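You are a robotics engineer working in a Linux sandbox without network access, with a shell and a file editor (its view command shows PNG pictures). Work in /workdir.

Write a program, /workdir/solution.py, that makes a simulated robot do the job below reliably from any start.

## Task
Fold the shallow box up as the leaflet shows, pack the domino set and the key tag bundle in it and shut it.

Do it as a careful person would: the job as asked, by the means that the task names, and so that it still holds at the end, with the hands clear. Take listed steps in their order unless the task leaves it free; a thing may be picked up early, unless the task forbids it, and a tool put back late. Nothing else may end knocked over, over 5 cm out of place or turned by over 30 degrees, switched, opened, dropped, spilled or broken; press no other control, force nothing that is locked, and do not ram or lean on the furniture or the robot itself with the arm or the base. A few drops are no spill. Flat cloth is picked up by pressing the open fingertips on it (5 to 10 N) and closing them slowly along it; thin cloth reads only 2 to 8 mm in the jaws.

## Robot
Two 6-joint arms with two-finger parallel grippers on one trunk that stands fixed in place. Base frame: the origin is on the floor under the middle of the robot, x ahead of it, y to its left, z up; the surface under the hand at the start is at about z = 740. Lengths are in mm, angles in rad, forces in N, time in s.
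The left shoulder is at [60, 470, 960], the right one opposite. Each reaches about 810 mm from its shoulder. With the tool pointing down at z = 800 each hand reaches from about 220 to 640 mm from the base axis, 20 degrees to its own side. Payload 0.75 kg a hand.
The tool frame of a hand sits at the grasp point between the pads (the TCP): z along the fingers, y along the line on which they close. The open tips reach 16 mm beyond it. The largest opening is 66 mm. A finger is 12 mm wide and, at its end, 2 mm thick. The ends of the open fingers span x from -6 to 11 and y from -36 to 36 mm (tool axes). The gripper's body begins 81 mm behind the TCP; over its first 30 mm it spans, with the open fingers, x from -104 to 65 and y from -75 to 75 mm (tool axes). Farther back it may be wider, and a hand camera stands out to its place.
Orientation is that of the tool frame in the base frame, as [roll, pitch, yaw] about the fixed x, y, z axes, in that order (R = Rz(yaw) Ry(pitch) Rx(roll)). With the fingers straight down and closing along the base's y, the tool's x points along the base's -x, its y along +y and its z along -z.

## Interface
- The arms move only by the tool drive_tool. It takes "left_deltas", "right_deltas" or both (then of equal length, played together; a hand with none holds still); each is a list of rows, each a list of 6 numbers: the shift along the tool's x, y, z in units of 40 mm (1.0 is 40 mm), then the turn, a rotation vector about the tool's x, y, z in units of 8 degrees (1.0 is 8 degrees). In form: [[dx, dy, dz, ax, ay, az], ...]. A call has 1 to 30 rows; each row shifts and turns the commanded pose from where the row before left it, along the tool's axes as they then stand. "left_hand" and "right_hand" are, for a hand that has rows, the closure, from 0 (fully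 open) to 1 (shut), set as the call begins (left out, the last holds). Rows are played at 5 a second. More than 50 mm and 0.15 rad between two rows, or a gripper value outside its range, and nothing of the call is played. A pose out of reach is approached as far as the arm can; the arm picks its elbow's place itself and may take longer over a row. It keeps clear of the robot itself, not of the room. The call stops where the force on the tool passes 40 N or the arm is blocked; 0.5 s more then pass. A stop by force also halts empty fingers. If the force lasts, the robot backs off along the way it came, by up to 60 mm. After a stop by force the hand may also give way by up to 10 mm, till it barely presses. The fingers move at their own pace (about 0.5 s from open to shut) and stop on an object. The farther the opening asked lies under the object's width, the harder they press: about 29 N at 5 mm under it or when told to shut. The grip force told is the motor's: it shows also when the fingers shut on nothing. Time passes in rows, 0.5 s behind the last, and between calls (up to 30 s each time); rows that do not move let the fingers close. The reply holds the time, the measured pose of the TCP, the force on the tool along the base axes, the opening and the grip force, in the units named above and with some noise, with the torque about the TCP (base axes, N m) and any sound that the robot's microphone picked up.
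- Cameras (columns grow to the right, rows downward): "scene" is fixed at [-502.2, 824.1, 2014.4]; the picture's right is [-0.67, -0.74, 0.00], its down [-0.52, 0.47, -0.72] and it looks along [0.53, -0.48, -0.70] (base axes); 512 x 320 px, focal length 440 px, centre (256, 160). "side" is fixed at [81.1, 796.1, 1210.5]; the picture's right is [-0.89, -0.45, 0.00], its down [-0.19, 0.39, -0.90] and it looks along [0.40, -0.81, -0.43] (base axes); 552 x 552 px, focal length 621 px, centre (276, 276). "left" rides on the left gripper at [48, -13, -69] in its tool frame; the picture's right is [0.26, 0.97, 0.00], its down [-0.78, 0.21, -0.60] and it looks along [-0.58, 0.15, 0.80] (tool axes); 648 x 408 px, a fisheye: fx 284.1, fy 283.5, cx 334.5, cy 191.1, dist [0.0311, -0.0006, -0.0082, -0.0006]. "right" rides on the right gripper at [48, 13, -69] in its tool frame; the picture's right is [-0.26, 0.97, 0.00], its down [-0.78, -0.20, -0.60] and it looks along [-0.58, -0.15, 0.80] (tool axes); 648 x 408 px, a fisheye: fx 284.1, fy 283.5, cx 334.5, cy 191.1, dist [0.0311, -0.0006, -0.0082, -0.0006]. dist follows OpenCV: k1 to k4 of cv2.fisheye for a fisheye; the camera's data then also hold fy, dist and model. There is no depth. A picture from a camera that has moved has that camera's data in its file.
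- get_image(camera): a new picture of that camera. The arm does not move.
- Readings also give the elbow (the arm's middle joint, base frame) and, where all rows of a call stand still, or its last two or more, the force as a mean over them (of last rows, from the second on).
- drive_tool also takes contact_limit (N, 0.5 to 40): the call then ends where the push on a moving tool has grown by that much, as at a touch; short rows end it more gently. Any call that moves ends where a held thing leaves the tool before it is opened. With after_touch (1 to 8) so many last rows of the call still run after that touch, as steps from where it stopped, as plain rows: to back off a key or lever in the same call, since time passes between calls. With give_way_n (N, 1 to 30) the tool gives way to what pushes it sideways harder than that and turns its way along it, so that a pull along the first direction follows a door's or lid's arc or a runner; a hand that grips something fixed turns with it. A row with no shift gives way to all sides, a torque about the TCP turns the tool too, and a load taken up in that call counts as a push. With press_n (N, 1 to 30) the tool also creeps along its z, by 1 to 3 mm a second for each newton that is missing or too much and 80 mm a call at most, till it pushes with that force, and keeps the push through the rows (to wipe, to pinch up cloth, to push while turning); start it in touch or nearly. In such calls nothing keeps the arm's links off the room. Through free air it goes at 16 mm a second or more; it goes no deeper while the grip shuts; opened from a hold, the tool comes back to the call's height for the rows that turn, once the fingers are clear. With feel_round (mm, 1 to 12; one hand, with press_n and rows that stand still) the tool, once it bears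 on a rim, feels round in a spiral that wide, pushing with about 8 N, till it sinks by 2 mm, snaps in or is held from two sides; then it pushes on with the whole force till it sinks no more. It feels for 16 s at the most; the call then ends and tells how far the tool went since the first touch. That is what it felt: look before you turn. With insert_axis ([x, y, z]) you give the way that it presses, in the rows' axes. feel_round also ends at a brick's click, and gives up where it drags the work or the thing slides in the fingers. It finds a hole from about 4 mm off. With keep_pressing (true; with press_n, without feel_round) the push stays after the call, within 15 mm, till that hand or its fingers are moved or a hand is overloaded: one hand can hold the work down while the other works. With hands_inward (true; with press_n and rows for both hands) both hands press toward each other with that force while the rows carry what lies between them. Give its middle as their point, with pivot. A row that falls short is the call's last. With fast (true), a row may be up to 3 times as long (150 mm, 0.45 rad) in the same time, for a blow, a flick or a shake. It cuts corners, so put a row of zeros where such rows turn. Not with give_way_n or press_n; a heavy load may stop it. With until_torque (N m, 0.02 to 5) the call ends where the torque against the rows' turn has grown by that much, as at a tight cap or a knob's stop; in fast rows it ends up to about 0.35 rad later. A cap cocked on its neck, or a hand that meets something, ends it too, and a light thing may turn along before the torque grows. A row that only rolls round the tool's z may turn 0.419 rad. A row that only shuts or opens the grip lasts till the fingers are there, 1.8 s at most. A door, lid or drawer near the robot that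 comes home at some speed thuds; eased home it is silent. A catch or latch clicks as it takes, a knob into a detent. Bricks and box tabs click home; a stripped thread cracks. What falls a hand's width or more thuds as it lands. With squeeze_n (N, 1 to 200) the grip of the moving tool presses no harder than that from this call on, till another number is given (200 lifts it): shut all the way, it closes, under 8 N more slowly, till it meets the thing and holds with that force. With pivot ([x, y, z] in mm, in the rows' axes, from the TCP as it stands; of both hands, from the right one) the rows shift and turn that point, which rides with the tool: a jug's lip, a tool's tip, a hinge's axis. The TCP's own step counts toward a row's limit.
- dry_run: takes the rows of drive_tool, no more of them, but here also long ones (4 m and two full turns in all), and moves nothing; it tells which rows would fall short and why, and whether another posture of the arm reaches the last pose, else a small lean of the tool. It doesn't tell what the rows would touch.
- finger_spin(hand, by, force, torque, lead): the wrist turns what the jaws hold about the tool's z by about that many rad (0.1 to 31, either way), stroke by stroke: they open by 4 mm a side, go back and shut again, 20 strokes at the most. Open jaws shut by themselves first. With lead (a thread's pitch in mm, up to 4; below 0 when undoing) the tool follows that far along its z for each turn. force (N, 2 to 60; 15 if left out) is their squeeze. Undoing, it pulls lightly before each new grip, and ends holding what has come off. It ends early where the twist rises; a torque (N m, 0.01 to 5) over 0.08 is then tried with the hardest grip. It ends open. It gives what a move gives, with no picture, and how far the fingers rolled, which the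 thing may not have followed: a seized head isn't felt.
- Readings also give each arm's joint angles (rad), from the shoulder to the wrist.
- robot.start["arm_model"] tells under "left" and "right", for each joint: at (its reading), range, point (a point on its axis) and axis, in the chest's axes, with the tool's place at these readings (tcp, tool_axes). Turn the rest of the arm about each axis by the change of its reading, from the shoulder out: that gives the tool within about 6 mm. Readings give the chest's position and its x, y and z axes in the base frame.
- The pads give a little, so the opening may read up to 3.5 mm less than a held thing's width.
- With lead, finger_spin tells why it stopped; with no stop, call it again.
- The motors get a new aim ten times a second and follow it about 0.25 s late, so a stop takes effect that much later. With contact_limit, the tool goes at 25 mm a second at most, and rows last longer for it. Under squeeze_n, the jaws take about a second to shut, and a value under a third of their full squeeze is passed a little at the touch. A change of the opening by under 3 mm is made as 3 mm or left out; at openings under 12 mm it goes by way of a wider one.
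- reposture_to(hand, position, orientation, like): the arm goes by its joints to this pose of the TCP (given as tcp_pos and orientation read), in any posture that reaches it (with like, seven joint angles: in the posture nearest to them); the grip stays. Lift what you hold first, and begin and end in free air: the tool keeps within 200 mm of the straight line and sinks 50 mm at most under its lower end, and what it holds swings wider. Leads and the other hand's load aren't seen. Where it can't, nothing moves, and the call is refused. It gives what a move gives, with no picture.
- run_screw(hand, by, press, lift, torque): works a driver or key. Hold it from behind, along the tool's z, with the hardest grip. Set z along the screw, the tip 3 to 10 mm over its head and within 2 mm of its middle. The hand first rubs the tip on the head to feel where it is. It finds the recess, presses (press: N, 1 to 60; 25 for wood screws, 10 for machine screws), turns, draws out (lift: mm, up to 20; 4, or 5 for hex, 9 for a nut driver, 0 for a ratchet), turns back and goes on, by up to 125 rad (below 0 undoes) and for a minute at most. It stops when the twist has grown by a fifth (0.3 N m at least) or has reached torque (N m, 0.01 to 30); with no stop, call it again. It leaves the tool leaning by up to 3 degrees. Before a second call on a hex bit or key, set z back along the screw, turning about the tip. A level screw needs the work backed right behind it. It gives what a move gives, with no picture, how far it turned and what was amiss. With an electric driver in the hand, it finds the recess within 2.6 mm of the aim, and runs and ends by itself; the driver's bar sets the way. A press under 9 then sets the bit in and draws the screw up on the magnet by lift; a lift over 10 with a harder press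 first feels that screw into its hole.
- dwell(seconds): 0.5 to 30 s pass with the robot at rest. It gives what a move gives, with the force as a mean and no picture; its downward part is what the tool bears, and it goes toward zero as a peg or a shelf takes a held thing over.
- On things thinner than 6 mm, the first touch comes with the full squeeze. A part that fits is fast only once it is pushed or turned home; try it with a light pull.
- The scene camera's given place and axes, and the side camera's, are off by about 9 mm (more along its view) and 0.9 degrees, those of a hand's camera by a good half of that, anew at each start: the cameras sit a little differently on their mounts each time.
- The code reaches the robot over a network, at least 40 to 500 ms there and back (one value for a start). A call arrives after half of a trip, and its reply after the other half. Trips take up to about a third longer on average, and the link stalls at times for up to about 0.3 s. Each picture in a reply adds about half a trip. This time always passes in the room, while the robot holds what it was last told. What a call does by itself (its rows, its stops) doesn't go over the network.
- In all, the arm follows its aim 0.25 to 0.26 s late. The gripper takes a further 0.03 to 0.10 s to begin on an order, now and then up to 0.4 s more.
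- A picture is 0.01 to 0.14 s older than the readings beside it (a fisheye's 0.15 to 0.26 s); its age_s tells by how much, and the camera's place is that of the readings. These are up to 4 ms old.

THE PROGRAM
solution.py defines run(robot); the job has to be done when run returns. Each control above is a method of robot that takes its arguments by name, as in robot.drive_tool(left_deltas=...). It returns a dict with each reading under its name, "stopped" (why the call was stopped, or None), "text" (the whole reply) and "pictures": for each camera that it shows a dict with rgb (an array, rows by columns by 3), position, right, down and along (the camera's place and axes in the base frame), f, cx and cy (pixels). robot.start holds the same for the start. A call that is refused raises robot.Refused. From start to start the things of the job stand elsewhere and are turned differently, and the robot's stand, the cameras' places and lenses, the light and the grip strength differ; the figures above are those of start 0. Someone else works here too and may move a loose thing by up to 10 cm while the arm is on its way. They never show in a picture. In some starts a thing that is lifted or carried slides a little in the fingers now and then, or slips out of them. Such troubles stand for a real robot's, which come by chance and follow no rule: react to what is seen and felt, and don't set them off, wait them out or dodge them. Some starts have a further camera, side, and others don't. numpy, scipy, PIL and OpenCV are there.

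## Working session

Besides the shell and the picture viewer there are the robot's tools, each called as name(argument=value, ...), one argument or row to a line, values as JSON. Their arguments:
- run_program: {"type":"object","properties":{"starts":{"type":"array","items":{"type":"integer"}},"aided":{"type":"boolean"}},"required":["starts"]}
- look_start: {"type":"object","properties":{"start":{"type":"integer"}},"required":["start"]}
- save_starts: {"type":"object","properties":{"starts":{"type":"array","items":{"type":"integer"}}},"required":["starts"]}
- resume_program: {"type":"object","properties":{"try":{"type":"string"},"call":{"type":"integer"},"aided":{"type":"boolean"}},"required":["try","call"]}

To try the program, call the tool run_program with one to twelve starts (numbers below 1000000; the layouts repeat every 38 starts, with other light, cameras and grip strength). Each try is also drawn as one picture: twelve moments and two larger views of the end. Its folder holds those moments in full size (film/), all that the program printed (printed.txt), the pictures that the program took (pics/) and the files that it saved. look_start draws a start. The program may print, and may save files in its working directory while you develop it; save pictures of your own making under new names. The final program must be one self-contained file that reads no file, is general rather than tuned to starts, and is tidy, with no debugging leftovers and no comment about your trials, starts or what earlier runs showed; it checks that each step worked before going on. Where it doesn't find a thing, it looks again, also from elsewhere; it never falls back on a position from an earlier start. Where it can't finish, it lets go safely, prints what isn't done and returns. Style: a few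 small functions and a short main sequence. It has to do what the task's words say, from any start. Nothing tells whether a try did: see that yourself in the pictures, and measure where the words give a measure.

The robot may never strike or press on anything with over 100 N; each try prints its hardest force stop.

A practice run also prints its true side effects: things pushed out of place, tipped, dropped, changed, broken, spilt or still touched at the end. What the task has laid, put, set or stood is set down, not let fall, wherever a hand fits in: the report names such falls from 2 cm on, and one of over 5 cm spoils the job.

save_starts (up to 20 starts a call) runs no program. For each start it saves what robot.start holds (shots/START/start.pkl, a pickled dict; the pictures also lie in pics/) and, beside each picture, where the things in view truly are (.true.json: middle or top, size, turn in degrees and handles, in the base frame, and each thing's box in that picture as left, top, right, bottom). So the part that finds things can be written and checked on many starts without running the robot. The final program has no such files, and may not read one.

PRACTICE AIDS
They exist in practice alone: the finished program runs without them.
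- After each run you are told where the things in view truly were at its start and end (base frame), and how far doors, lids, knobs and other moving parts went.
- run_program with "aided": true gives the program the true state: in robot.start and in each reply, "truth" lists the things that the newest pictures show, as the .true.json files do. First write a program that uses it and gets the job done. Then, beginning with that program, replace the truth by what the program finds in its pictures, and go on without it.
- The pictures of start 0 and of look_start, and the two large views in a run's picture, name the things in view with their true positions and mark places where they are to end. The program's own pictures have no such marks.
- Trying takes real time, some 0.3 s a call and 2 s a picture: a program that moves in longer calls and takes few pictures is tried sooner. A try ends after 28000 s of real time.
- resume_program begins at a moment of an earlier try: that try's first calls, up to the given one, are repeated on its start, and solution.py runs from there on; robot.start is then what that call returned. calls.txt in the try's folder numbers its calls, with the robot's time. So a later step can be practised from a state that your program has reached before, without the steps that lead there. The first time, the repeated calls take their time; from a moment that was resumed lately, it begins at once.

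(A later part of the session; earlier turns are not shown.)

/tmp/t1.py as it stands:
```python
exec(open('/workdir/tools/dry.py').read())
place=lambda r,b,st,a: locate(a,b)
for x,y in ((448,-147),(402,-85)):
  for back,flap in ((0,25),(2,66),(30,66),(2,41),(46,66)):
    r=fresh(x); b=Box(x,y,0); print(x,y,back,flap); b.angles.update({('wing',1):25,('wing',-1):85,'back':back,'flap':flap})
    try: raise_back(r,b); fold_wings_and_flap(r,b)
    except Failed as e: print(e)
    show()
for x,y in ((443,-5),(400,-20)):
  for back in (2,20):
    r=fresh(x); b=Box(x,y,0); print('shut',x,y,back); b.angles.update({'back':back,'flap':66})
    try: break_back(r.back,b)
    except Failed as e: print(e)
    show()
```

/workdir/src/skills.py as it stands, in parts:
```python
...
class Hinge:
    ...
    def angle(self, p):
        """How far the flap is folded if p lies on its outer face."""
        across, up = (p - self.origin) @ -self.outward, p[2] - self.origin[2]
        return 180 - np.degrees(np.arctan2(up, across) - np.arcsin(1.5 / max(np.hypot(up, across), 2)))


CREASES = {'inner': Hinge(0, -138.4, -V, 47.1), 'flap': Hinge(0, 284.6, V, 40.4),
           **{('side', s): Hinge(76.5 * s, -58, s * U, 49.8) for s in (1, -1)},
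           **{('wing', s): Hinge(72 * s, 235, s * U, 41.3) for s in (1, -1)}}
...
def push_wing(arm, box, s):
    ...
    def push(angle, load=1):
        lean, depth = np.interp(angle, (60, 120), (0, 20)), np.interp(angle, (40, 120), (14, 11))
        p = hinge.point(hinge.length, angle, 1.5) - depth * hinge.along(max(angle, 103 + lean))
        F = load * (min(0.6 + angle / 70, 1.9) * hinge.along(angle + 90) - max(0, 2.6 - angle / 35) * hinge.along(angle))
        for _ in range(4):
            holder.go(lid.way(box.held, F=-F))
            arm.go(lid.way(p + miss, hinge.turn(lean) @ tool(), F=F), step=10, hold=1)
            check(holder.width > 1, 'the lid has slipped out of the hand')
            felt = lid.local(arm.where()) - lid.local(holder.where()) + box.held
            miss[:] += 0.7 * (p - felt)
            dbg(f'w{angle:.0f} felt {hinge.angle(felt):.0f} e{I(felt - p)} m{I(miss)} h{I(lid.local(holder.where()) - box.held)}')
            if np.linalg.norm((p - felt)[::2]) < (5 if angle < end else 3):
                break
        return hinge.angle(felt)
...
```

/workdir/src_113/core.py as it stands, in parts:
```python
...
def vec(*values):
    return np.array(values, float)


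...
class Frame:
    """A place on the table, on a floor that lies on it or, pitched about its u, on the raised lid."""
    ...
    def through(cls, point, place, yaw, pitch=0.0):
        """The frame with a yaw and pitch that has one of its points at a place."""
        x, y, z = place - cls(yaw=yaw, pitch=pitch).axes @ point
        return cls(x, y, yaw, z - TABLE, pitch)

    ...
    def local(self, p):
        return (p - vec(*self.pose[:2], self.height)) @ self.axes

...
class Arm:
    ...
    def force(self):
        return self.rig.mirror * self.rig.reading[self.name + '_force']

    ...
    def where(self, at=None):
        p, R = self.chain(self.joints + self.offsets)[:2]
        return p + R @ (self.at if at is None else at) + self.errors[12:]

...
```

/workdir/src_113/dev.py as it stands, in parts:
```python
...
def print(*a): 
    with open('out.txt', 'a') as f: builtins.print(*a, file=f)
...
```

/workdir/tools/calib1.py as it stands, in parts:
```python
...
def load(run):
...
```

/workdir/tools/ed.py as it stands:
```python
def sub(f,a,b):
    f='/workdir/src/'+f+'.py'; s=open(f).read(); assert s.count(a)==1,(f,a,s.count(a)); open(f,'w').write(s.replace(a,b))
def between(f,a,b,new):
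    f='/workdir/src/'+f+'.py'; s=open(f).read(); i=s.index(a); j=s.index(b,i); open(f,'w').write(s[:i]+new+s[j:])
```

resume_program(
  try="114_start5334",
  call=281,
  aided=true,
)

```text
start 5334: the program ran to its end; ended at 391 s after 71 calls; force stops 0; side effects: none; picture: runs/115_start5334/film.png
truly, at the start (base frame, mm): shallow box middle [438.0, -26.0, 741.0], turned -21.0 degrees; domino set middle [394.0, -369.0, 753.0], turned -66.0 degrees; shallow box inside top [439.0, -24.0, 743.0], turned -21.0 degrees; key tag bundle middle [452.0, 333.0, 752.0], turned -66.0 degrees; shallow box inner wall middle [379.0, -178.0, 741.0], turned to 0.0 degrees (shut 90.0, open 0.0); shallow box wall top middle [389.0, -152.0, 741.0], turned to -0.0 degrees (shut 90.0, open 0.0); shallow box front wall middle [399.0, -125.0, 741.0], turned to -0.0 degrees (shut 90.0, open 0.0); shallow box left front ear middle [305.0, -89.0, 741.0], turned to -0.0 degrees (shut 90.0, open 0.0); shallow box right front ear middle [494.0, -163.0, 741.0], turned to -0.0 degrees (shut 90.0, open 0.0); shallow box left back ear middle [383.0, 110.0, 741.0], turned to 0.0 degrees (shut 90.0, open 0.0); shallow box left lid wing middle [431.0, 204.0, 741.0], turned to 0.0 degrees (shut 90.0, open 0.0); shallow box left side middle [344.0, 11.0, 741.0], turned to -0.0 degrees (shut 90.0, open 0.0); shallow box back wall middle [477.0, 74.0, 741.0], turned to -0.0 degrees (shut 90.0, open 0.0); shallow box right side middle [533.0, -63.0, 741.0], turned to -0.0 degrees (shut 90.0, open 0.0); shallow box lid middle [515.0, 168.0, 741.0], turned to 0.0 degrees (shut 90.0, open 0.0); shallow box lid flap middle [550.0, 258.0, 741.0], turned to 0.0 degrees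 (shut 90.0, open 0.0)
truly, at the end (base frame, mm): shallow box middle [410.0, -96.0, 742.0], turned 2.0 degrees; domino set middle [444.0, -431.0, 753.0], turned 0.0 degrees; shallow box inside top [410.0, -94.0, 743.0], turned 2.0 degrees; key tag bundle middle [441.0, 433.0, 752.0], turned 1.0 degrees; shallow box left side middle [311.0, -98.0, 752.0], turned to 24.5 degrees (shut 90.0, open 0.0); shallow box left front ear middle [314.0, -206.0, 752.0], turned to 0.2 degrees (shut 90.0, open 0.0); shallow box front wall middle [413.0, -203.0, 742.0], turned to 0.7 degrees (shut 90.0, open 0.0); shallow box wall top middle [414.0, -231.0, 742.0], turned to 0.1 degrees (shut 90.0, open 0.0); shallow box inner wall middle [415.0, -259.0, 743.0], turned to -0.0 degrees (shut 90.0, open 0.0); shallow box left back ear middle [308.0, 8.0, 752.0], turned to 0.0 degrees (shut 90.0, open 0.0); shallow box right side middle [510.0, -93.0, 751.0], turned to 23.1 degrees (shut 90.0, open 0.0); shallow box right front ear middle [513.0, -201.0, 751.0], turned to -0.2 degrees (shut 90.0, open 0.0); shallow box back wall middle [407.0, 11.0, 741.0], turned to -0.0 degrees (shut 90.0, open 0.0); shallow box right back ear middle [507.0, 13.0, 751.0], turned to -0.2 degrees (shut 90.0, open 0.0); shallow box left lid wing middle [313.0, 113.0, 742.0], turned to 0.9 degrees (shut 90.0, open 0.0); shallow box lid middle [405.0, 112.0, 741.0], turned to 0.0 degrees (shut 90.0, open 0.0)
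truly, parts that move: shallow box inner wall turns from 90 (shut) to 0 (open) degrees: 0 at the start, 0 to 0 on the way, -0 at the end; shallow box wall top turns from 90 (shut) to 0 (open) degrees: -0 at the start, -0 to 0.2 on the way, 0.1 at the end; shallow box front wall turns from 90 (shut) to 0 (open) degrees: -0 at the start, -0 to 1.3 on the way, 0.7 at the end; shallow box left front ear turns from 90 (shut) to 0 (open) degrees: -0 at the start, -0 to 0.2 on the way, 0.2 at the end; shallow box right front ear turns from 90 (shut) to 0 (open) degrees: -0 at the start, -0.2 to -0 on the way, -0.2 at the end; shallow box left back ear turns from 90 (shut) to 0 (open) degrees: 0 at the start, 0 to 0 on the way, 0 at the end; shallow box left lid wing turns from 90 (shut) to 0 (open) degrees: 0 at the start, 0 to 0.9 on the way, 0.9 at the end; shallow box left side turns from 90 (shut) to 0 (open) degrees: -0 at the start, -0 to 49.3 on the way, 24.5 at the end
-28 -30 -31 -29 -28 38 7.0/21 7.0/22 22 5 -30 3.7/19 b5.9 | 1.7/21 1.4/23 1.0/23 0.4/25 -1.3/24 -1.6/22 344 prise 30 r[-71,-60,3] e[0,0,-1] F[-6,4,25] w48  LS49
352 at [408.9 -100.4 1.4] s-=21 | d[-0.4 -1.1 0.2] LS24
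real 127
```

```bash
cd /workdir; cat runs/115_start5334/out.txt | cut -c1-900
```

```text
48/24/[-5,-5,22][-71,-64,3] 42/24/[-3,-1,18][-72,-64,3] 36/24/[-3,0,19][-73,-65,3] 31/24/[-4,1,15][-73,-65,3] 24/24/[-4,-1,14][-75,-65,3] 18/24/[-5,-5,25][-75,-65,3] 288 closed! r[-75,-65,3] e[-4,-1,0] F[-5,-5,25] w18 d[-0.1 2.3 -0.7] LS12 RS23
19/22/[-1,0,8][-74,-65,3] 19/20/[-1,1,10][-74,-65,4] 19/18/[-1,1,10][-74,-65,3] 19/16/[-2,0,12][-74,-65,3] 19/14/[-2,-1,14][-74,-65,4] 19/12/[-2,0,12][-74,-65,4] 19/10/[-1,0,12][-74,-65,3] 19/8/[0,1,12][-74,-65,3] 19/6/[-2,0,12][-74,-65,4] 19/4/[-2,0,12][-74,-65,4] 19/2/[-1,1,11][-74,-65,3] 19/0/[-2,-1,13][-74,-65,3] 20/-2/[-1,-1,13][-74,-66,4] 20/-4/[-2,-2,16][-74,-66,5] 20/-6/[-2,-2,16][-73,-65,6] 20/-8/[-2,-4,18][-74,-66,6] 20/-10/[-2,-3,18][-74,-65,7] 20/-12/[-4,-4,19][-74,-65,8] 20/-14/[-3,-4,20][-74,-65,9] 20/-16/[-4,-4,19][-74,-66,9] 309 levered! r[-74,-66,9] e[-4,-1,4] F[-4,-4,19] w20 d[-1.1 1.3 -0.7] BW2 LS7
311 risen! r[-71,-64,79] e[-1,0,-1] F[-1,0,0] w20 d[-4.1 -1.7 -0.7] BW0 LS14
314 rest! r[-84,-299,251] e[4,1,1] F[3,1,0] w20 d[-4.1 -1.7 -0.7] 
318 at [409.7 -101.8 0] | d[0.4 -1.4 0.7] 
-28 -30 -31 -29 -28 38 7.0/21 7.0/22 22 5 -30 3.7/19 b5.9 | 1.7/21 1.4/23 1.0/23 0.4/25 -1.3/24 -1.6/22 344 prise 30 r[-71,-60,3] e[0,0,-1] F[-6,4,25] w48  LS49
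352 at [408.9 -100.4 1.4] s-=21 | d[-0.4 -1.1 0.2] LS24
real 127
```

```bash
cd /workdir; for s in 5333 5349 5342; do echo == $s; awk '/^== 17/{p=1} /^== 18/{p=0} p' runs/114_start$s/out.txt | cut -c1-150 | awk '/ done/{n++} n==1{print}' | head -48; done
```

```text
== 5333
797 done! l[2,125,177] e[1,1,6] F[0,-1,0] w2 d[-2.9 -0.8 -0.2] 
802 w22 felt 361 e[1,-2,-1] m[1,8,1] h[0,6,1]  
805 w27 felt 9 e[5,-1,1] m[-3,8,1] h[-2,5,1]  LLW40
808 w27 felt 13 e[7,1,3] m[-8,8,-1] h[-2,5,1]  
811 w27 felt 8 e[5,2,0] m[-12,7,-1] h[-4,5,3]  LLW38
814 w27 felt 8 e[4,2,0] m[-14,5,-1] h[-5,5,4]  LLW36
817 w42 felt 18 e[0,2,-3] m[-14,4,1] h[-7,4,4]  LLW34
820 w57 felt 35 e[-3,2,-2] m[-12,3,3] h[-7,4,4]  LLW40
823 w73 felt 48 e[-9,-1,0] m[-6,3,2] h[-3,5,2]  LLW46
826 w73 felt 49 e[-8,-1,0] m[0,4,2] h[-1,6,0]  
829 w73 felt 52 e[-6,0,1] m[4,4,1] h[1,4,-1]  LLW50
832 w73 felt 52 e[-6,-1,2] m[9,5,0] h[4,5,-3]  
835 w88 felt 70 e[-7,-1,4] m[14,6,-3] h[9,6,-7]  LLW64
838 w88 felt 79 e[-1,-2,6] m[14,7,-7] h[11,6,-10]  LLW75 lid10
841 w88 felt 87 e[4,-3,6] m[11,9,-12] h[12,6,-11]  BW69 LLW83
844 w88 felt 94 e[8,-2,6] m[6,11,-16] h[11,6,-12]  LLW88
847 w104 felt 107 e[6,-3,4] m[1,12,-19] h[11,6,-11]  LLW104
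850 w104 felt 127 e[15,0,-5] m[-9,12,-16] h[3,6,-5]  LLW119
853 w104 felt 118 e[10,1,-3] m[-16,12,-14] h[0,5,-2]  LLW113 lid8
856 w104 felt 105 e[3,2,-1] m[-18,10,-13] h[0,4,-3]  LLW103
859 w119 felt 109 e[-5,3,-1] m[-15,9,-13] h[1,5,-3]  LLW109
862 w119 felt 113 e[-3,2,-1] m[-13,7,-12] h[0,4,-3]  
865 w134 felt 134 e[0,2,0] m[-13,6,-12] h[0,4,-4]  LLW126
868 w150 felt 151 e[-15,-1,-9] m[-2,7,-6] h[1,7,-2]  LLW130
871 w150 felt 149 e[-15,-2,-9] m[8,8,1] h[2,7,-1]  
874 w150 felt 145 e[-14,-1,-7] m[18,9,6] h[4,8,0]  
877 w150 felt 143 e[-13,0,-5] m[27,9,9] h[6,9,-1]  BW67
880 w165 felt 147 e[-3,-2,10] m[29,11,2] h[14,11,-6]  LLW150
883 w165 felt 180 e[30,3,-8] m[8,9,8] h[-5,8,8]  LLW84
886 w165 felt 174 e[11,2,-4] m[1,7,10] h[-5,8,8]  
889 w165 felt 168 e[3,-1,-1] m[-2,8,11] h[-5,9,9]  
891 held  
894 w145 felt 149 e[5,0,1] m[-5,8,11] h[-6,9,10]  
897 w145 felt 146 e[1,-1,0] m[-6,8,10] h[-6,9,10]  
900 w128 felt 126 e[0,0,2] m[-6,8,9] h[-5,7,8]  
903 w114 felt 109 e[0,0,3] m[-6,8,7] h[-4,7,6]  LLW78
905 off  LLW75
== 5349
814 done! r[4,126,177] e[1,3,6] F[0,0,0] w2 d[-4 -4 -1.1] 
819 w24 felt 3 e[0,1,-1] m[1,6,-1] h[1,6,-1]  
822 w29 felt 8 e[4,0,-2] m[-2,6,0] h[-3,6,1]  RLW39
825 w44 felt 28 e[3,1,0] m[-4,5,0] h[-4,5,1]  RLW46
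828 w59 felt 40 e[-1,1,-2] m[-3,4,2] h[-5,5,2]  RLW51
831 w75 felt 55 e[-5,1,0] m[0,4,1] h[-2,5,0]  RLW59
834 w90 felt 74 e[-4,0,3] m[3,3,0] h[2,6,-3]  RLW77
837 w90 felt 85 e[2,0,2] m[2,4,-2] h[2,6,-3]  RLW85
840 w105 felt 104 e[3,0,1] m[0,4,-3] h[1,5,-3]  RLW102
843 w120 felt 121 e[2,-1,1] m[-2,4,-3] h[1,5,-3]  RLW117
846 w135 felt 136 e[1,-1,0] m[-2,5,-3] h[1,7,-2]  RLW128
849 w150 felt 146 e[-11,-2,-5] m[6,6,0] h[2,7,-3]  RLW131
852 w150 felt 143 e[-11,-3,-4] m[13,8,3] h[3,7,-2]  
855 w150 felt 143 e[-10,-2,-3] m[20,10,5] h[5,8,-4]  
858 w150 felt 151 e[16,0,8] m[9,10,-1] h[4,8,-2]  RLW145
861 w165 felt 168 e[24,1,4] m[-8,10,-3] h[-1,7,2]  RLW158
864 w165 felt 171 e[25,1,1] m[-25,9,-4] h[-9,6,7]  RLW162
867 w165 felt 168 e[23,1,3] m[-41,9,-6] h[-13,5,10]  RLW156
870 w165 felt 145 e[-4,0,10] m[-38,9,-13] h[-5,5,1]  BW71 LF5 RLW67 lid12
fold_wings_and_flap: the wing does not fold over
871 RETRY the wing does not fold over l[-52,101,158] e[32,-18,0] F[5,-8,-2] w0 r[-2,123,176] e[-5,0,6] F[-3,8,1] w5  BW69 LF10 RLW25 lid8
893 at [389.4 -207.6 -2.2] back=27 lid=3 flap=22 w+=31 w-=24 | d[-1.3 -1.1 -1.3] LF18 RLW52 lid0
w15 F[-2,-8,18] e[-1,0] 914 at [409.3 -87 -4.5] | d[0.6 0.6 -0.6] BW28 lid-2
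919 clamp l[2,-79,28] e[2,-1,2] F[-1,-1,6] w9  IW92
925 under r[0,274,78] e[0,0,1] F[-1,1,1] w66  
927 scooped r[0,165,156] e[0,0,1] F[-3,2,-1] w66  lid4
929 lid r[1,165,156] e[1,0,1] F[-3,2,3] w2  LF8
932 upright! r[2,108,176] e[0,2,1] F[-2,3,-1] w2 d[-0.4 1.6 -0.6] lid6
940 w30 felt 10 e[-1,-5,-1] m[1,5,0] h[0,3,0]  BW68 LF12 lid9
943 w35 felt 28 e[-23,-4,-3] m[17,8,2] h[8,5,-7]  
946 w35 felt 18 e[-5,5,0] m[20,5,2] h[8,6,-7]  
949 w49 felt 31 e[0,-6,0] m[20,9,2] h[7,7,-7]  
952 w63 felt 49 e[1,-2,2] m[19,11,1] h[7,7,-7]  
955 w77 felt 69 e[-3,0,-1] m[21,10,2] h[7,7,-7]  
958 w91 felt 84 e[-1,-1,-1] m[22,11,3] h[8,8,-6]  
961 w105 felt 96 e[2,0,-1] m[20,11,4] h[7,8,-5]  LLW104
964 w119 felt 107 e[7,0,-2] m[15,11,5] h[3,8,-1]  LF10 LLW114
967 w119 felt 115 e[4,3,-4] m[13,9,8] h[1,9,2]  LLW119
970 w119 felt 116 e[1,-1,-1] m[12,9,9] h[1,9,1]  LLW121
973 w133 felt 121 e[6,1,3] m[8,9,7] h[0,8,2]  LLW125
976 w133 felt 131 e[1,-2,1] m[7,10,6] h[0,10,3]  LLW133
979 w147 felt 140 e[4,-1,2] m[5,11,5] h[-1,9,3]  LLW142
982 w161 felt 149 e[9,3,2] m[-2,9,3] h[-2,9,4]  LLW150
985 w161 felt 157 e[5,-1,0] m[-5,10,3] h[-2,9,5]  LLW158
988 w161 felt 157 e[5,0,0] m[-9,10,3] h[-5,8,7]  LLW160
991 w161 felt 159 e[3,-1,0] m[-11,11,3] h[-5,8,7]  
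993 held  LLW162 lid7
996 w145 felt 156 e[-8,1,-3] m[-5,10,5] h[-3,10,4]  LLW157
== 5342
895 done! l[3,125,179] e[1,2,8] F[-1,3,0] w2 d[-1.3 -2.8 0.4] 
900 w24 felt 4 e[-2,1,0] m[2,8,0] h[1,6,0]  
903 w29 felt 9 e[0,2,-1] m[2,6,0] h[0,6,-1]  LLW41
906 w44 felt 26 e[1,2,0] m[1,5,0] h[-1,5,0]  LLW52
909 w59 felt 39 e[-2,2,-2] m[3,4,1] h[-1,5,0]  LLW62
912 w74 felt 61 e[0,1,-2] m[2,3,3] h[0,6,0]  LLW78
915 w90 felt 84 e[2,0,1] m[1,3,2] h[0,5,0]  LLW92
918 w105 felt 98 e[-1,-1,-1] m[2,3,3] h[0,6,1]  LLW106
921 w120 felt 117 e[-1,0,-1] m[3,4,3] h[-1,5,1]  LLW120
924 w135 felt 132 e[-3,-2,-1] m[5,5,4] h[1,7,2]  LLW130
927 w150 felt 148 e[0,-1,1] m[5,5,3] h[0,7,1]  LLW146
930 w165 felt 164 e[2,-3,1] m[4,7,2] h[1,8,1]  LLW160
932 held  LLW165
935 w145 felt 147 e[4,0,1] m[1,7,1] h[0,6,1]  LLW145
938 w128 felt 127 e[0,-2,1] m[1,8,1] h[0,8,1]  LLW126
941 w114 felt 113 e[2,-1,2] m[-1,9,-1] h[1,8,0]  LLW114
943 off  LLW98
```

```bash
cd /workdir; sed -n 1,75p src/vision.py; tail -12 tools/nlib.py; for s in 5333 5339 5344 5349; do ls runs/114_start$s/pics | tail -1; done
```

```text
# ---------------------------------------------------------------- the box

CARD = 3.0
THINGS = {'domino set': vec(110, 45, 26), 'key tag bundle': vec(100, 40, 25)}
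Panel = namedtuple('Panel', 'parent crease outward corners')


def blank():
    """The panels of the flat blank, parents first. Paired ones carry the sign of their u."""
    def whole(*half):
        return [*half, *((-u, v) for u, v in reversed(half))]
    panels = {
        'base': Panel(None, (0, 0), V, whole((76.5, -81.6), (76.5, 81.6))),
        'front': Panel('base', (0, -81.6), -V, whole((77.7, -131.5), (77.7, -81.6))),
        'top': Panel('front', (0, -131.5), -V, whole((73.7, -138.4), (73.7, -131.5))),
        'inner': Panel('top', (0, -138.4), -V, whole((25, -185.5), (28, -188.7), (55, -188.7), (58, -185.5),
                                                     (70.5, -185.5), (73.5, -138.4))),
        'back': Panel('base', (0, 81.6), V, whole((75.5, 81.6), (75.5, 131.8))),
        'lid': Panel('back', (0, 131.8), V, whole((72, 131.8), (72, 284.6))),
        'flap': Panel('lid', (0, 284.6), V, whole((67.5, 284.6), (54, 325)))}
    for s in (1, -1):
        def half(*corners):
            return [(s * u, v) for u, v in corners][::s]
        panels['side', s] = Panel('base', (76.5 * s, 0), s * U, half(
            (76.5, -78.2), (126.3, -78.2), (126.3, 78.2), (76.5, 78.2)))
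        panels['front ear', s] = Panel(('side', s), (0, -78.2), -V, half(
            (79, -137.3), (114, -137.3), (124.5, -117), (124.5, -78.2), (79, -78.2)))
        panels['back ear', s] = Panel(('side', s), (0, 78.2), V, half(
            (79, 78.2), (124.5, 78.2), (124.5, 116), (115, 135.6), (79, 135.6)))
        panels['wing', s] = Panel('lid', (72 * s, 0), s * U, half(
            (72, 138.5), (80, 141), (88, 146), (94, 152), (104, 167), (113.3, 183), (113.3, 261), (72, 277)))
    return panels


def rim(corners):
    """Points along an outline on the card's two faces, and the outward direction at each."""
    points, normals = [], []
    for a, b in zip(np.array(corners, float), np.roll(corners, -1, 0)):
        length = np.linalg.norm(b - a)
        for d in np.arange(2.5, length - 2, 4):
            points.append([[*a + (b - a) * d / length, z] for z in (0, CARD)])
            normals.append([(b - a)[1] / length, (a - b)[0] / length, 0])
    return np.array(points), np.array(normals)


PANELS = blank()
RIMS = {name: rim(panel.corners) for name, panel in PANELS.items()}


class Box(Frame):
    """Where the box lies and how far each of its creases is folded."""

    def __init__(self, *pose):
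        super().__init__(*pose)
        self.angles = dict.fromkeys(PANELS, 0.0)
        self.expected = {}                          # the angles that the work since the last look should have given
        self.prised = dict.fromkeys(PANELS, 0)      # how far each flap has been tipped up, all tries added
        self.loose = set()                          # the creases that have been broken
        self.held = vec(0, 257, CARD / 2)           # the point at which the lid is pinched

    @property
    def opening(self):
        """The angle by which the lid's end stands off the table."""
        return max(0, self.angles['back'] + 0.75 * self.angles['lid'])

    def placements(self):
        placed = {None: (self.axes, self.world(np.zeros(3)))}
        for name, panel in PANELS.items():
            (R, t), crease = placed[panel.parent], vec(*panel.crease, CARD / 2)
            fold = R @ turn((panel.outward[1], -panel.outward[0], 0), self.angles[name])
            placed[name] = fold, t + (R - fold) @ crease
        return [(name, *placed[name]) for name in PANELS]

    def edges(self):
        """Points on the panels' edges, with the directions outward and along the edge."""
    (eye,axes),lens=camera or v.camera,v.lens
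    x,y,z=np.moveaxis((P-eye)@axes,-1,0); r=np.hypot(x,y)+1e-9; a=np.minimum(np.arctan2(r,z),1.4); s=a*np.polyval([*lens['dist'][::-1],1],a**2)/r
    return np.stack([lens['f']*x*s+lens['cx'],lens['fy']*y*s+lens['cy']],-1)
def draw(v,box=None,camera=None,text=''):
    im=np.ascontiguousarray(v.lens['rgb'][...,::-1]).copy()
    if box is not None:
        for p in project(v,box.edges()[0][:,1],camera): cv2.circle(im,(int(p[0]*8),int(p[1]*8)),6,(0,0,255),-1,cv2.LINE_AA,3)
    cv2.putText(im,f'{v.n} {text}',(5,22),0,.7,(255,255,255),2); return im
def sheet(ims,path,cols=3,scale=1):
    ims=[cv2.resize(i,(int(648*scale),int(408*scale))) for i in ims]
    while len(ims)%cols: ims.append(ims[0]*0)
    cv2.imwrite(path,np.vstack([np.hstack(ims[i:i+cols]) for i in range(0,len(ims),cols)]))
992_side.png
999_side.png
998_side.png
995_side.png
```

```bash
cd /workdir; python - <<'E'
import pickle,cv2,numpy as np
ims=[]
for s,ns in (('5333',(862,865,868,877,880,883)),('5349',(843,846,849,855,858,867))):
    d=pickle.load(open(f'runs/114_start{s}/log.pkl','rb')); L={e['n']:e for e in d['log']}
    for n in ns:
        e=L[n]; p=e['pic']; T=[t for t in e['r']['truth'] if t['name']=='shallow box lid'][0]
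        c=np.array(T['centre'],float)-p['position']; x=p['cx']+p['f']*(c@p['right'])/(c@p['along']); y=p['cy']+p['f']*(c@p['down'])/(c@p['along'])
        im=cv2.getRectSubPix(np.ascontiguousarray(p['rgb'][...,::-1]),(180,180),(x,y)); im=cv2.resize(im,(500,500),interpolation=cv2.INTER_CUBIC)
        cv2.putText(im,f'{s} {n} {e["cam"]}',(5,22),0,.7,(255,255,255),2); ims.append(im)
cv2.imwrite('v/wing.png',np.vstack([np.hstack(ims[i:i+3]) for i in range(0,12,3)]))
E
```

```text
(no output)
```

View /workdir/v/wing.png

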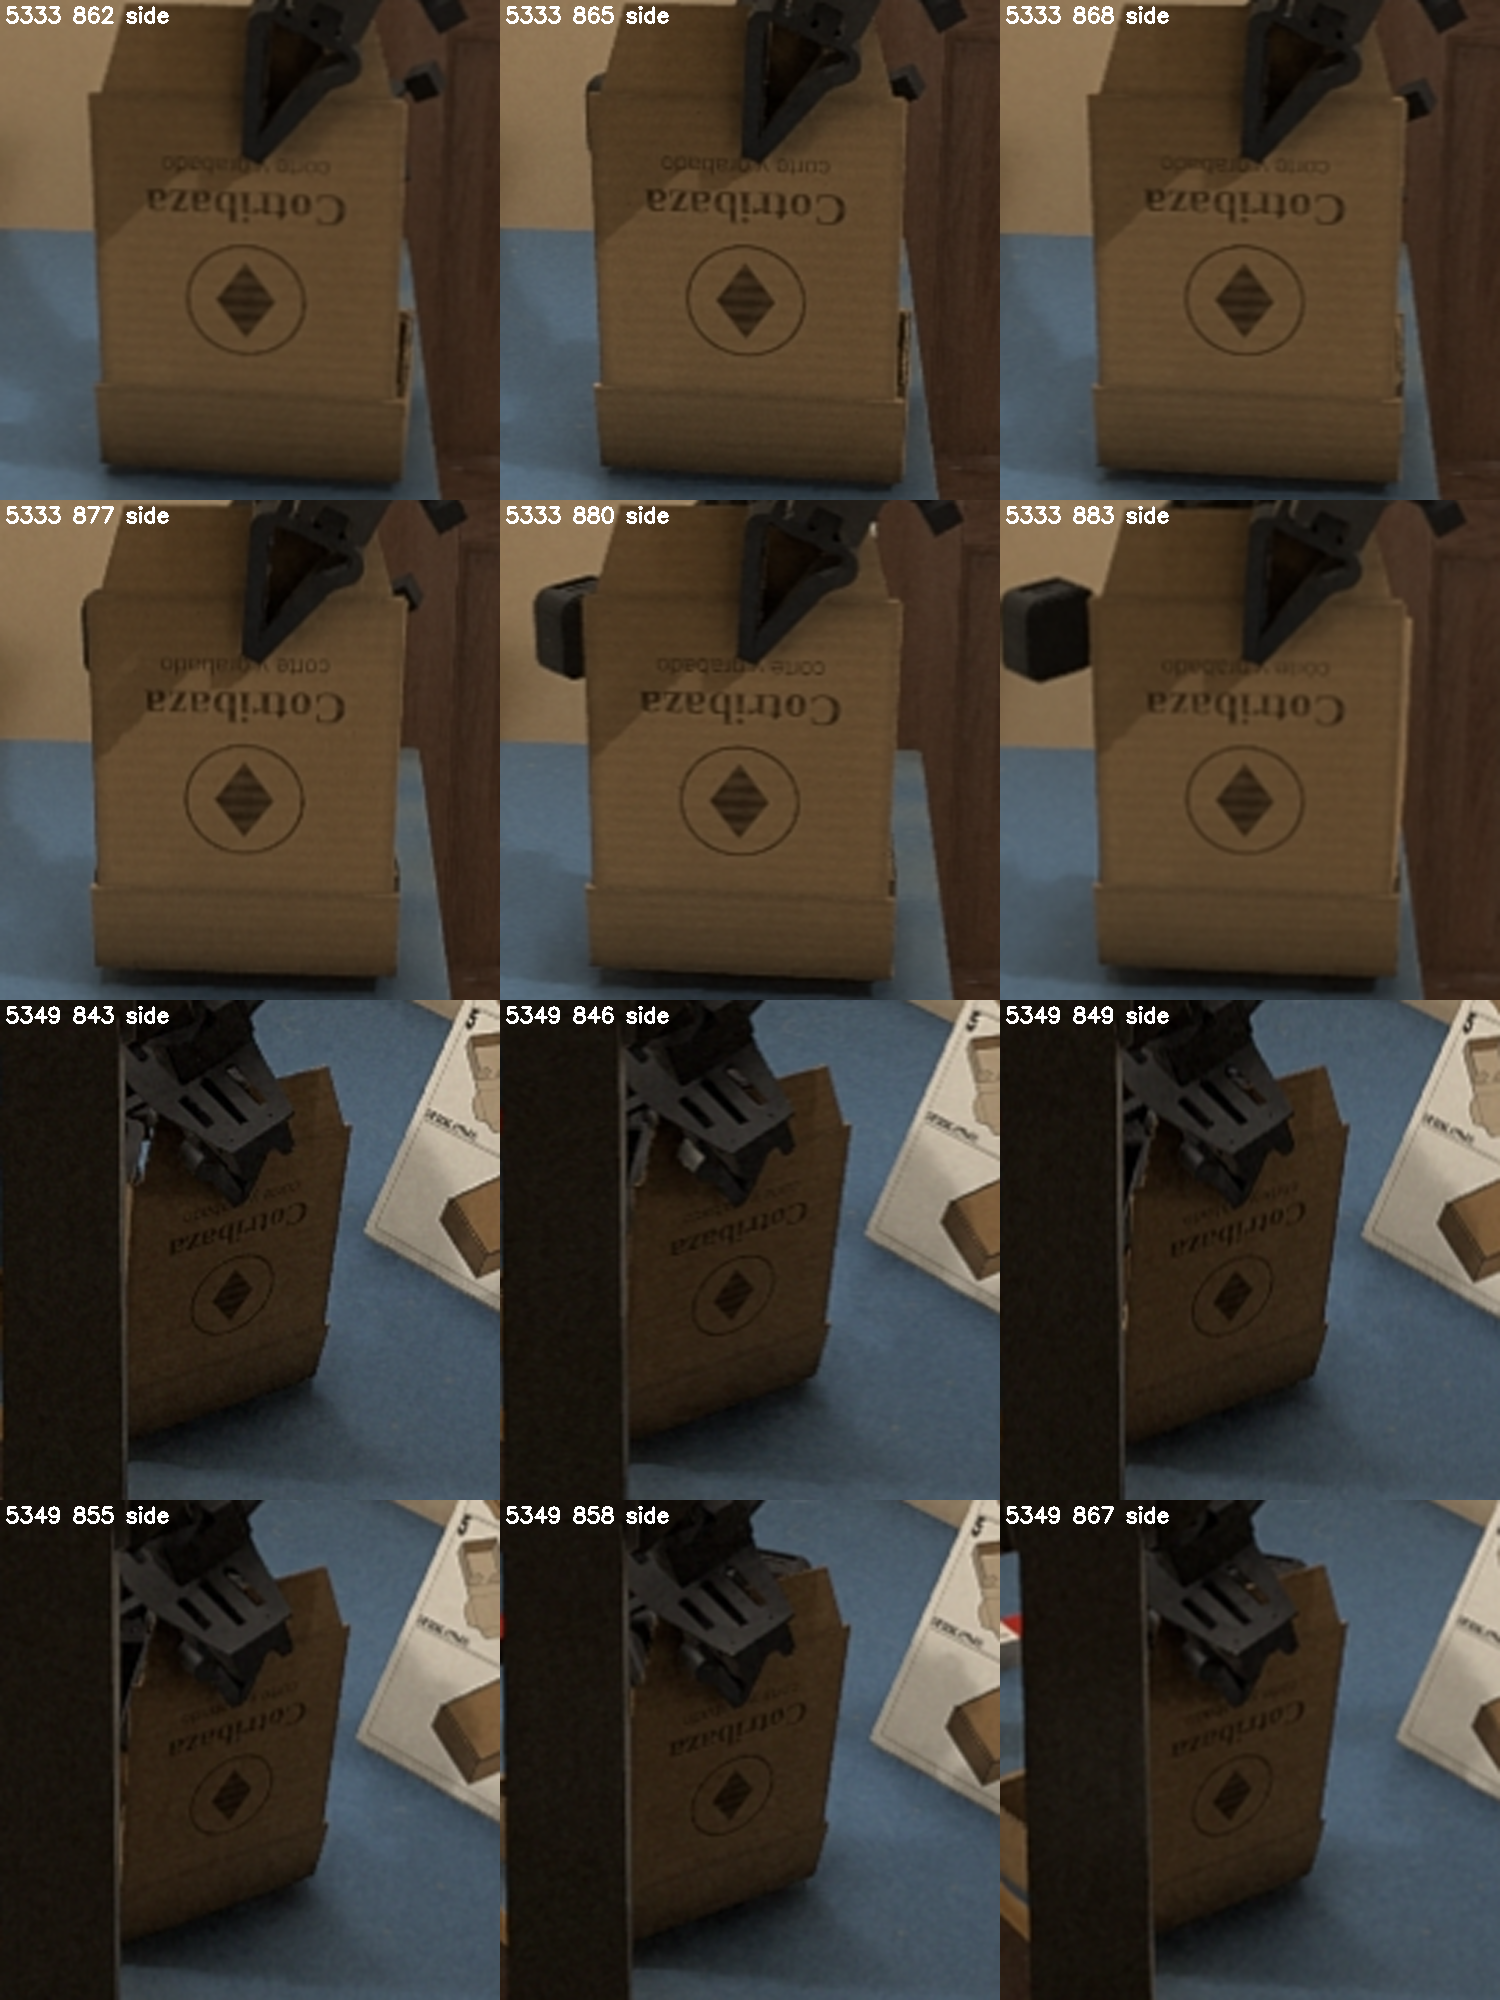

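```bash
cd /workdir; cat > /tmp/w1.py <<'E'
exec(open('/workdir/tools/nlib.py').read())
import re
def show(run,n0,n1):
    d,rig=load(run); m=rig.mirror; last=None; print(run)
    for e in d['log']:
        if e['f']!='get_image': last=e; continue
        if not n0<=e['n']<=n1 or not e.get('tag','').startswith('w'): continue
        rig.reading=last['r']
        for a in rig.arms: a.errors=e['arms'][a.name]['errors']; a.at=e['arms'][a.name]['at']
        T={t['name']:t for t in e['r']['truth']}
        if 'shallow box' not in T or 'shallow box lid' not in T: continue
        b=T['shallow box']; yaw=b['yaw'] if m[1]>0 else 180-b['yaw']
        bw=T['shallow box back wall']['now'] if 'shallow box back wall' in T else 68; lid=T['shallow box lid']
        F=Frame.through(vec(0,208.2,1.5),vec(*lid['centre'])*m,yaw,bw+lid['now'])
        w=[t for k,t in T.items() if 'wing' in k]; w=[(F.local(vec(*t['centre'])*m),t['now']) for t in w]; w=[x for x in w if x[0][0]<0]
        p=F.local(rig.front.where()); h=CREASES['wing',-1]
        print(e['n'],e['tag'][:30].ljust(30),'tip',p.round(),'r',round(np.hypot(p[0]+72,p[2]-1.5)),'a',round(h.angle(p)),'wing',[(x[0].round(),round(x[1])) for x in w],'hold',F.local(rig.back.where()).round(),'yaw',round(yaw,1),'F',(rig.front.force@F.axes).round(1))
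show('114_start5333',853,889); show('114_start5349',837,870); show('114_start5342',915,930)
E
python /tmp/w1.py
```

```text
114_start5333
853 w104 felt 118 e[10,1,-3] m[-16 tip [-60. 232.  27.] r 28 a 119 wing [(array([-65., 211.,  19.]), 113)] hold [ -1. 255.  -1.] yaw -1.0 F [ 2.  -4.6  2.2]
856 w104 felt 105 e[3,2,-1] m[-18, tip [-66. 232.  30.] r 29 a 104 wing [(array([-67., 210.,  21.]), 103)] hold [ -2. 254.  -2.] yaw -2.0 F [ 2.7 -3.3  3. ]
859 w119 felt 109 e[-5,3,-1] m[-15 tip [-65. 233.  29.] r 28 a 108 wing [(array([-66., 210.,  19.]), 109)] hold [ -2. 255.  -2.] yaw -3.0 F [-2.8 -0.9  9.4]
862 w119 felt 113 e[-3,2,-1] m[-13 tip [-63. 232.  29.] r 29 a 111 wing [(array([-66., 210.,  19.]), 110)] hold [ -3. 254.  -1.] yaw -3.0 F [-2.6 -0.5  5.9]
865 w134 felt 134 e[0,2,0] m[-13,6 tip [-53. 233.  24.] r 29 a 133 wing [(array([-61., 211.,  18.]), 126)] hold [ -2. 254.  -2.] yaw -3.0 F [-2.4  0.6  7.2]
868 w150 felt 151 e[-15,-1,-9] m[- tip [-62. 230.   8.] r 12 a 152 wing [(array([-60., 211.,  17.]), 130)] hold [ -1. 255.  -1.] yaw -2.0 F [-4.2  0.2  8. ]
871 w150 felt 149 e[-15,-2,-9] m[8 tip [-63. 230.   8.] r 11 a 150 wing [(array([-60., 210.,  16.]), 131)] hold [ -1. 255.  -0.] yaw -1.0 F [-5.7  0.6  5.2]
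874 w150 felt 145 e[-14,-1,-7] m[1 tip [-62. 230.   9.] r 12 a 147 wing [(array([-59., 210.,  18.]), 131)] hold [ -1. 255.   1.] yaw 0.0 F [-7.8 -0.8  2.2]
877 w150 felt 143 e[-13,0,-5] m[27 tip [-62. 232.  10.] r 13 a 147 wing [(array([-59., 210.,  17.]), 131)] hold [ -2. 255.   1.] yaw 1.0 F [-9.2  0.3  2.9]
880 w165 felt 147 e[-3,-2,10] m[29 tip [-41. 229.  13.] r 33 a 163 wing [(array([-55., 210.,  11.]), 150)] hold [  5. 256.  -5.] yaw 0.0 F [-4.5 -1.   5.4]
883 w165 felt 180 e[30,3,-8] m[8,9 tip [-15. 235.  -0.] r 57 a 183 wing [(array([-74., 210.,  21.]), 84)] hold [ -2. 254.  -0.] yaw -1.0 F [-3.2  0.8  1.4]
886 w165 felt 174 e[11,2,-4] m[1,7 tip [-34. 233.   5.] r 38 a 178 wing [(array([-74., 210.,  21.]), 84)] hold [ -2. 254.  -0.] yaw -1.0 F [ 3.5 -1.6 -2.4]
889 w165 felt 168 e[3,-1,-1] m[-2, tip [-42. 231.   7.] r 31 a 172 wing [(array([-74., 210.,  21.]), 84)] hold [ -1. 255.   1.] yaw 0.0 F [ 2.1 -1.3 -1.5]
114_start5349
837 w90 felt 85 e[2,0,2] m[2,4,-2] tip [-81. 229.  34.] r 34 a 78 wing [(array([-74., 210.,  21.]), 85)] hold [ -1. 253.   6.] yaw 3.0 F [-6.   1.8  2.4]
840 w105 felt 104 e[3,0,1] m[0,4,- tip [-70. 229.  34.] r 32 a 97 wing [(array([-68., 210.,  20.]), 102)] hold [ -1. 253.   5.] yaw 2.0 F [-5.2  0.5  3.4]
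843 w120 felt 121 e[2,-1,1] m[-2,4 tip [-61. 229.  31.] r 31 a 114 wing [(array([-64., 210.,  18.]), 117)] hold [ -1. 253.   5.] yaw 2.0 F [-4.4  2.1  2.8]
846 w135 felt 136 e[1,-1,0] m[-2,5 tip [-54. 229.  27.] r 31 a 128 wing [(array([-59., 210.,  16.]), 128)] hold [ -1. 253.   6.] yaw 1.0 F [-3.8  0.1  5.2]
849 w150 felt 146 e[-11,-2,-5] m[6 tip [-62. 227.  17.] r 18 a 129 wing [(array([-59., 209.,  16.]), 131)] hold [ -2. 252.   6.] yaw 0.0 F [-4.6 -0.5  5.8]
852 w150 felt 143 e[-11,-3,-4] m[1 tip [-61. 227.  18.] r 20 a 129 wing [(array([-59., 210.,  16.]), 131)] hold [ -1. 253.   6.] yaw 1.0 F [-6.9 -0.   2.6]
855 w150 felt 143 e[-10,-2,-3] m[2 tip [-62. 227.  17.] r 18 a 129 wing [(array([-60., 210.,  16.]), 131)] hold [ -2. 252.   6.] yaw 2.0 F [-8.5 -0.3  2. ]
858 w150 felt 151 e[16,0,8] m[9,10 tip [-30. 229.  25.] r 48 a 153 wing [(array([-57., 211.,  12.]), 145)] hold [  3. 254.   2.] yaw 1.0 F [-2.9  0.3  3.7]
861 w165 felt 168 e[24,1,4] m[-8,1 tip [-23. 230.  18.] r 52 a 163 wing [(array([-54., 210.,   9.]), 158)] hold [ -1. 252.   6.] yaw 0.0 F [-0.2 -0.8  4.7]
864 w165 felt 171 e[25,1,1] m[-25, tip [-21. 230.  15.] r 52 a 167 wing [(array([-54., 211.,   7.]), 162)] hold [ -1. 252.   6.] yaw 359.0 F [ 7.4 -2.2  1.5]
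867 w165 felt 168 e[23,1,3] m[-41, tip [-23. 230.  19.] r 52 a 162 wing [(array([-55., 210.,   9.]), 156)] hold [ -2. 252.   7.] yaw 358.0 F [ 8.3 -2.3  3.7]
870 w165 felt 145 e[-4,0,10] m[-38 tip [-50. 229.  43.] r 47 a 119 wing [(array([-80., 209.,  19.]), 67)] hold [ -8. 251.  12.] yaw 346.0 F [ 6.7 -2.5  5.9]
114_start5342
915 w90 felt 84 e[2,0,1] m[1,3,2]  tip [-78. 231.  29.] r 28 a 80 wing [(array([-72., 211.,  21.]), 92)] hold [  2. 254.   2.] yaw 0.0 F [-4.   1.2  0.6]
918 w105 felt 98 e[-1,-1,-1] m[2,3 tip [-70. 231.  27.] r 26 a 97 wing [(array([-67., 211.,  20.]), 106)] hold [  3. 255.   2.] yaw 0.0 F [-5.3  2.   2.4]
921 w120 felt 117 e[-1,0,-1] m[3,4 tip [-61. 231.  25.] r 26 a 118 wing [(array([-62., 211.,  19.]), 120)] hold [  2. 254.   3.] yaw 0.0 F [-5.4  1.7  1.4]
924 w135 felt 132 e[-3,-2,-1] m[5, tip [-56. 230.  22.] r 26 a 132 wing [(array([-60., 211.,  16.]), 130)] hold [  2. 255.   3.] yaw -1.0 F [-6.4  0.4  2.3]
927 w150 felt 148 e[0,-1,1] m[5,5, tip [-48. 231.  19.] r 30 a 148 wing [(array([-56., 211.,  12.]), 146)] hold [  1. 255.   3.] yaw -2.0 F [-3.9  0.3  4.2]
930 w165 felt 164 e[2,-3,1] m[4,7, tip [-42. 230.  12.] r 32 a 164 wing [(array([-54., 211.,   7.]), 160)] hold [  1. 255.   3.] yaw -2.0 F [-2.6 -0.   4.9]
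```

```bash
cd /workdir; python - <<'E'
exec(open('tools/ed.py').read())
sub('skills','''        lean, depth = np.interp(angle, (60, 120), (0, 20)), np.interp(angle, (40, 120), (14, 11))
''','''        lean = np.interp(angle, (60, 115, 135), (0, 20, 20 if s > 0 else 36))      # else the near wing sheds the finger
        depth = np.interp(angle, (40, 135, 160), (14, 11, 9))
''')
E
python /tmp/t1.py 2>&1 | head -70; for s in 5339 5344; do echo == $s; awk '/^== 17/{p=1} /^== 18/{p=0} p' runs/114_start$s/out.txt | cut -c1-150 | awk '/ done/{n++} n==1{print}' | tail -n +7 | head -24; done
```

```text
448 -147 0 25
   push hands 28.0 fin-fin
448 -147 2 66
   push hands 28.0 fin-fin
448 -147 30 66
   push hands 28.0 fin-fin
448 -147 2 41
   push hands 28.0 fin-fin
448 -147 46 66
the left hand cannot reach [448.  39. 991.]
402 -85 0 25
   push hands 28.0 fin-fin
   twist_flap l wrist 0.29 
402 -85 2 66
   push hands 28.0 fin-fin
   twist_flap l wrist 0.29 
402 -85 30 66
   push hands 28.0 fin-fin
   twist_flap l wrist 0.29 
402 -85 2 41
   push hands 28.0 fin-fin
   twist_flap l wrist 0.29 
402 -85 46 66
the left hand cannot reach [402. 101. 991.]
shut 443 -5 2
shut 443 -5 20
shut 400 -20 2
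shut 400 -20 20
== 5339
891 w75 felt 56 e[-4,0,1] m[6,6,6] h[1,8,1]  LLW59
894 w90 felt 86 e[3,-1,3] m[4,7,3] h[2,8,0]  LLW86
897 w105 felt 105 e[3,0,2] m[1,7,2] h[1,7,1]  LLW103
900 w120 felt 120 e[2,-1,2] m[0,8,1] h[0,7,0]  LLW117
903 w135 felt 136 e[1,0,0] m[0,7,1] h[1,8,0]  LLW129
906 w150 felt 144 e[-10,0,-3] m[7,8,3] h[1,8,0]  LLW132
909 w150 felt 143 e[-10,-1,-3] m[14,9,5] h[3,9,-1]  
912 w150 felt 144 e[-9,-1,-3] m[20,9,7] h[6,10,-1]  
915 w150 felt 161 e[26,2,2] m[2,8,5] h[-4,9,7]  LLW87
918 w165 felt 182 e[11,-1,-9] m[-5,8,12] h[-11,8,12]  LLW79
921 w165 felt 172 e[3,-1,-3] m[-7,9,14] h[-11,9,12]  
924 w165 felt 168 e[0,0,-2] m[-7,9,15] h[-10,9,12]  
926 held  
929 w145 felt 146 e[5,0,3] m[-10,9,14] h[-10,9,12]  
932 w145 felt 144 e[1,-2,1] m[-11,10,13] h[-10,9,12]  
935 w128 felt 120 e[-2,0,4] m[-9,10,10] h[-6,9,8]  
938 w114 felt 103 e[-3,1,5] m[-7,10,6] h[-4,9,6]  LLW73
941 w114 felt 109 e[-1,1,0] m[-6,9,6] h[-4,9,5]  
943 off  
== 5344
934 w92 felt 88 e[3,0,3] m[5,5,1] h[2,6,-1]  RLW89
937 w106 felt 110 e[5,0,1] m[2,5,0] h[0,7,0]  RLW107
940 w121 felt 123 e[2,0,1] m[0,5,0] h[-1,6,0]  RLW118
943 w136 felt 136 e[1,0,1] m[-1,5,-1] h[0,6,1]  RLW129
946 w150 felt 142 e[-11,-3,-3] m[7,7,1] h[3,7,-1]  RLW132
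949 w150 felt 144 e[-10,-2,-3] m[14,8,3] h[3,7,-2]  
952 w150 felt 141 e[-11,-2,-2] m[21,9,5] h[6,9,-3]  
955 w150 felt 170 e[33,3,-4] m[-2,7,8] h[-9,7,10]  RLW86
958 w165 felt 177 e[5,-1,-6] m[-5,8,12] h[-9,7,11]  BW66 RLW79
961 w165 felt 171 e[1,1,-3] m[-6,7,14] h[-9,7,12]  
964 w165 felt 165 e[1,1,0] m[-7,6,14] h[-9,7,12]  
966 held  
969 w145 felt 143 e[2,-3,3] m[-8,8,12] h[-7,9,11]  
972 w128 felt 121 e[-1,-2,5] m[-7,10,9] h[-5,8,8]  
975 w128 felt 128 e[2,3,3] m[-8,7,7] h[-5,8,7]  
978 w114 felt 101 e[-5,-3,4] m[-5,9,4] h[-2,8,4]  LF11 RLW72
981 w114 felt 107 e[-2,0,1] m[-3,9,4] h[-2,8,5]  
983 off  
```

```bash
cd /workdir; grep -B4 -A3 "STOP.*force" runs/1[01][0-9]_start*/out.txt | cut -c1-230 | grep -v 5334; grep -l "force" runs/10[27]_start*/printed.txt
```

```text
runs/100_start28/out.txt-500 STOP in row 2 (right hand): the held thing left the tool; the comma
runs/100_start28/out.txt-503 STOP in row 2 (right hand): the held thing left the tool; the comma
runs/100_start28/out.txt-506 deep r[-1,-84,8] e[-1,-1,-1] F[1,0,-1] w17  FW90 IW109 LFE90 RFE90 WT70
runs/100_start28/out.txt-508 pinched r[-2,-78,7] e[-2,1,-2] F[1,3,0] w8  
runs/100_start28/out.txt:510 STOP in row 2 (right hand): the force on the tool passed its limit 
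runs/100_start28/out.txt-510 heard: click, click
runs/100_start28/out.txt-511 RETRY stopped in row 2 (right hand): the force on the tool passed its limit at 40 N (the readings are from after the stop); the commanded pose is now the measured one r[-3,-79,4] e[-2,-1,-2] F[-2,-1,5]
runs/100_start28/out.txt-521 at [420.8 -98.4 -1.1] front=92 top=86 inner=90 | d[-1.1 -3.5 0.4] 
--
runs/103_start2024/out.txt-== 10 lock_front 418
runs/103_start2024/out.txt-432 STOP in row 4 (right hand): the held thing left the tool; the comma
runs/103_start2024/out.txt-437 deep r[-2,-81,6] e[-2,2,-3] F[2,2,-3] w21  FW89 IW81 LFE90 RFE90 WT84
runs/103_start2024/out.txt-439 pinched r[-1,-79,7] e[-1,0,-2] F[2,1,-2] w8  IW109 WT71
runs/103_start2024/out.txt:441 STOP in row 2 (right hand): the force on the tool passed its limit 
runs/103_start2024/out.txt-lock_front: stopped in row 2 (right hand): the force on the tool passed its limit at 40 N (the readings are from after the stop); the commanded pose is now the measured one
runs/103_start2024/out.txt-442 RETRY stopped in row 2 (right hand): the force on the tool passed its limit at 40 N (the readings are from after the stop); the commanded pose is now the measured one r[-3,-81,4] e[-2,-2,-2] F[-1,-2,
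runs/103_start2024/out.txt-452 at [393.8 -73.1 -0.7] front=92 top=86 inner=90 | d[-2.1 -1.8 -1.1] 
--
runs/106_start2036/out.txt-== 10 lock_front 521
runs/106_start2036/out.txt-534 STOP in row 3 (right hand): the held thing left the tool; the comma
runs/106_start2036/out.txt-540 deep r[-2,-82,6] e[-2,1,-3] F[4,2,-5] w18  FW89 IW91 RFE90 WT78
runs/106_start2036/out.txt-542 pinched r[-2,-79,7] e[-2,0,-4] F[3,5,-5] w8  IW110 WT70
runs/106_start2036/out.txt:544 STOP in row 2 (right hand): the force on the tool passed its limit 
runs/106_start2036/out.txt-lock_front: stopped in row 2 (right hand): the force on the tool passed its limit at 40 N (the readings are from after the stop); the commanded pose is now the measured one
runs/106_start2036/out.txt-545 RETRY stopped in row 2 (right hand): the force on the tool passed its limit at 40 N (the readings are from after the stop); the commanded pose is now the measured one r[-3,-80,4] e[-1,-1,-2] F[-2,-1,
runs/106_start2036/out.txt-555 at [447.2 -138.6 -4.1] front=89 top=86 inner=90 | d[-0.6 1.6 0.1] 
--
runs/108_start2042/out.txt-== 15 lock_front 694
runs/108_start2042/out.txt-710 STOP in row 2 (right hand): the held thing left the tool; the comma
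runs/108_start2042/out.txt-713 deep r[-2,-82,9] e[-2,1,0] F[2,1,-1] w18  FW89 IW100 LFE90 RFE90 WT72
runs/108_start2042/out.txt-715 pinched r[-2,-77,8] e[-2,1,-4] F[4,5,0] w8  IW110 WT70
runs/108_start2042/out.txt:717 STOP in row 2 (right hand): the force on the tool passed its limit 
runs/108_start2042/out.txt-lock_front: stopped in row 2 (right hand): the force on the tool passed its limit at 40 N (the readings are from after the stop); the commanded pose is now the measured one
runs/108_start2042/out.txt-718 RETRY stopped in row 2 (right hand): the force on the tool passed its limit at 40 N (the readings are from after the stop); the commanded pose is now the measured one r[-2,-79,5] e[-1,-2,-2] F[-1,-1,
runs/108_start2042/out.txt-728 at [416.4 -98 1.2] front=91 top=86 inner=90 | d[-0.2 -1.4 0.8] 
--
runs/102_start1007/printed.txt
```

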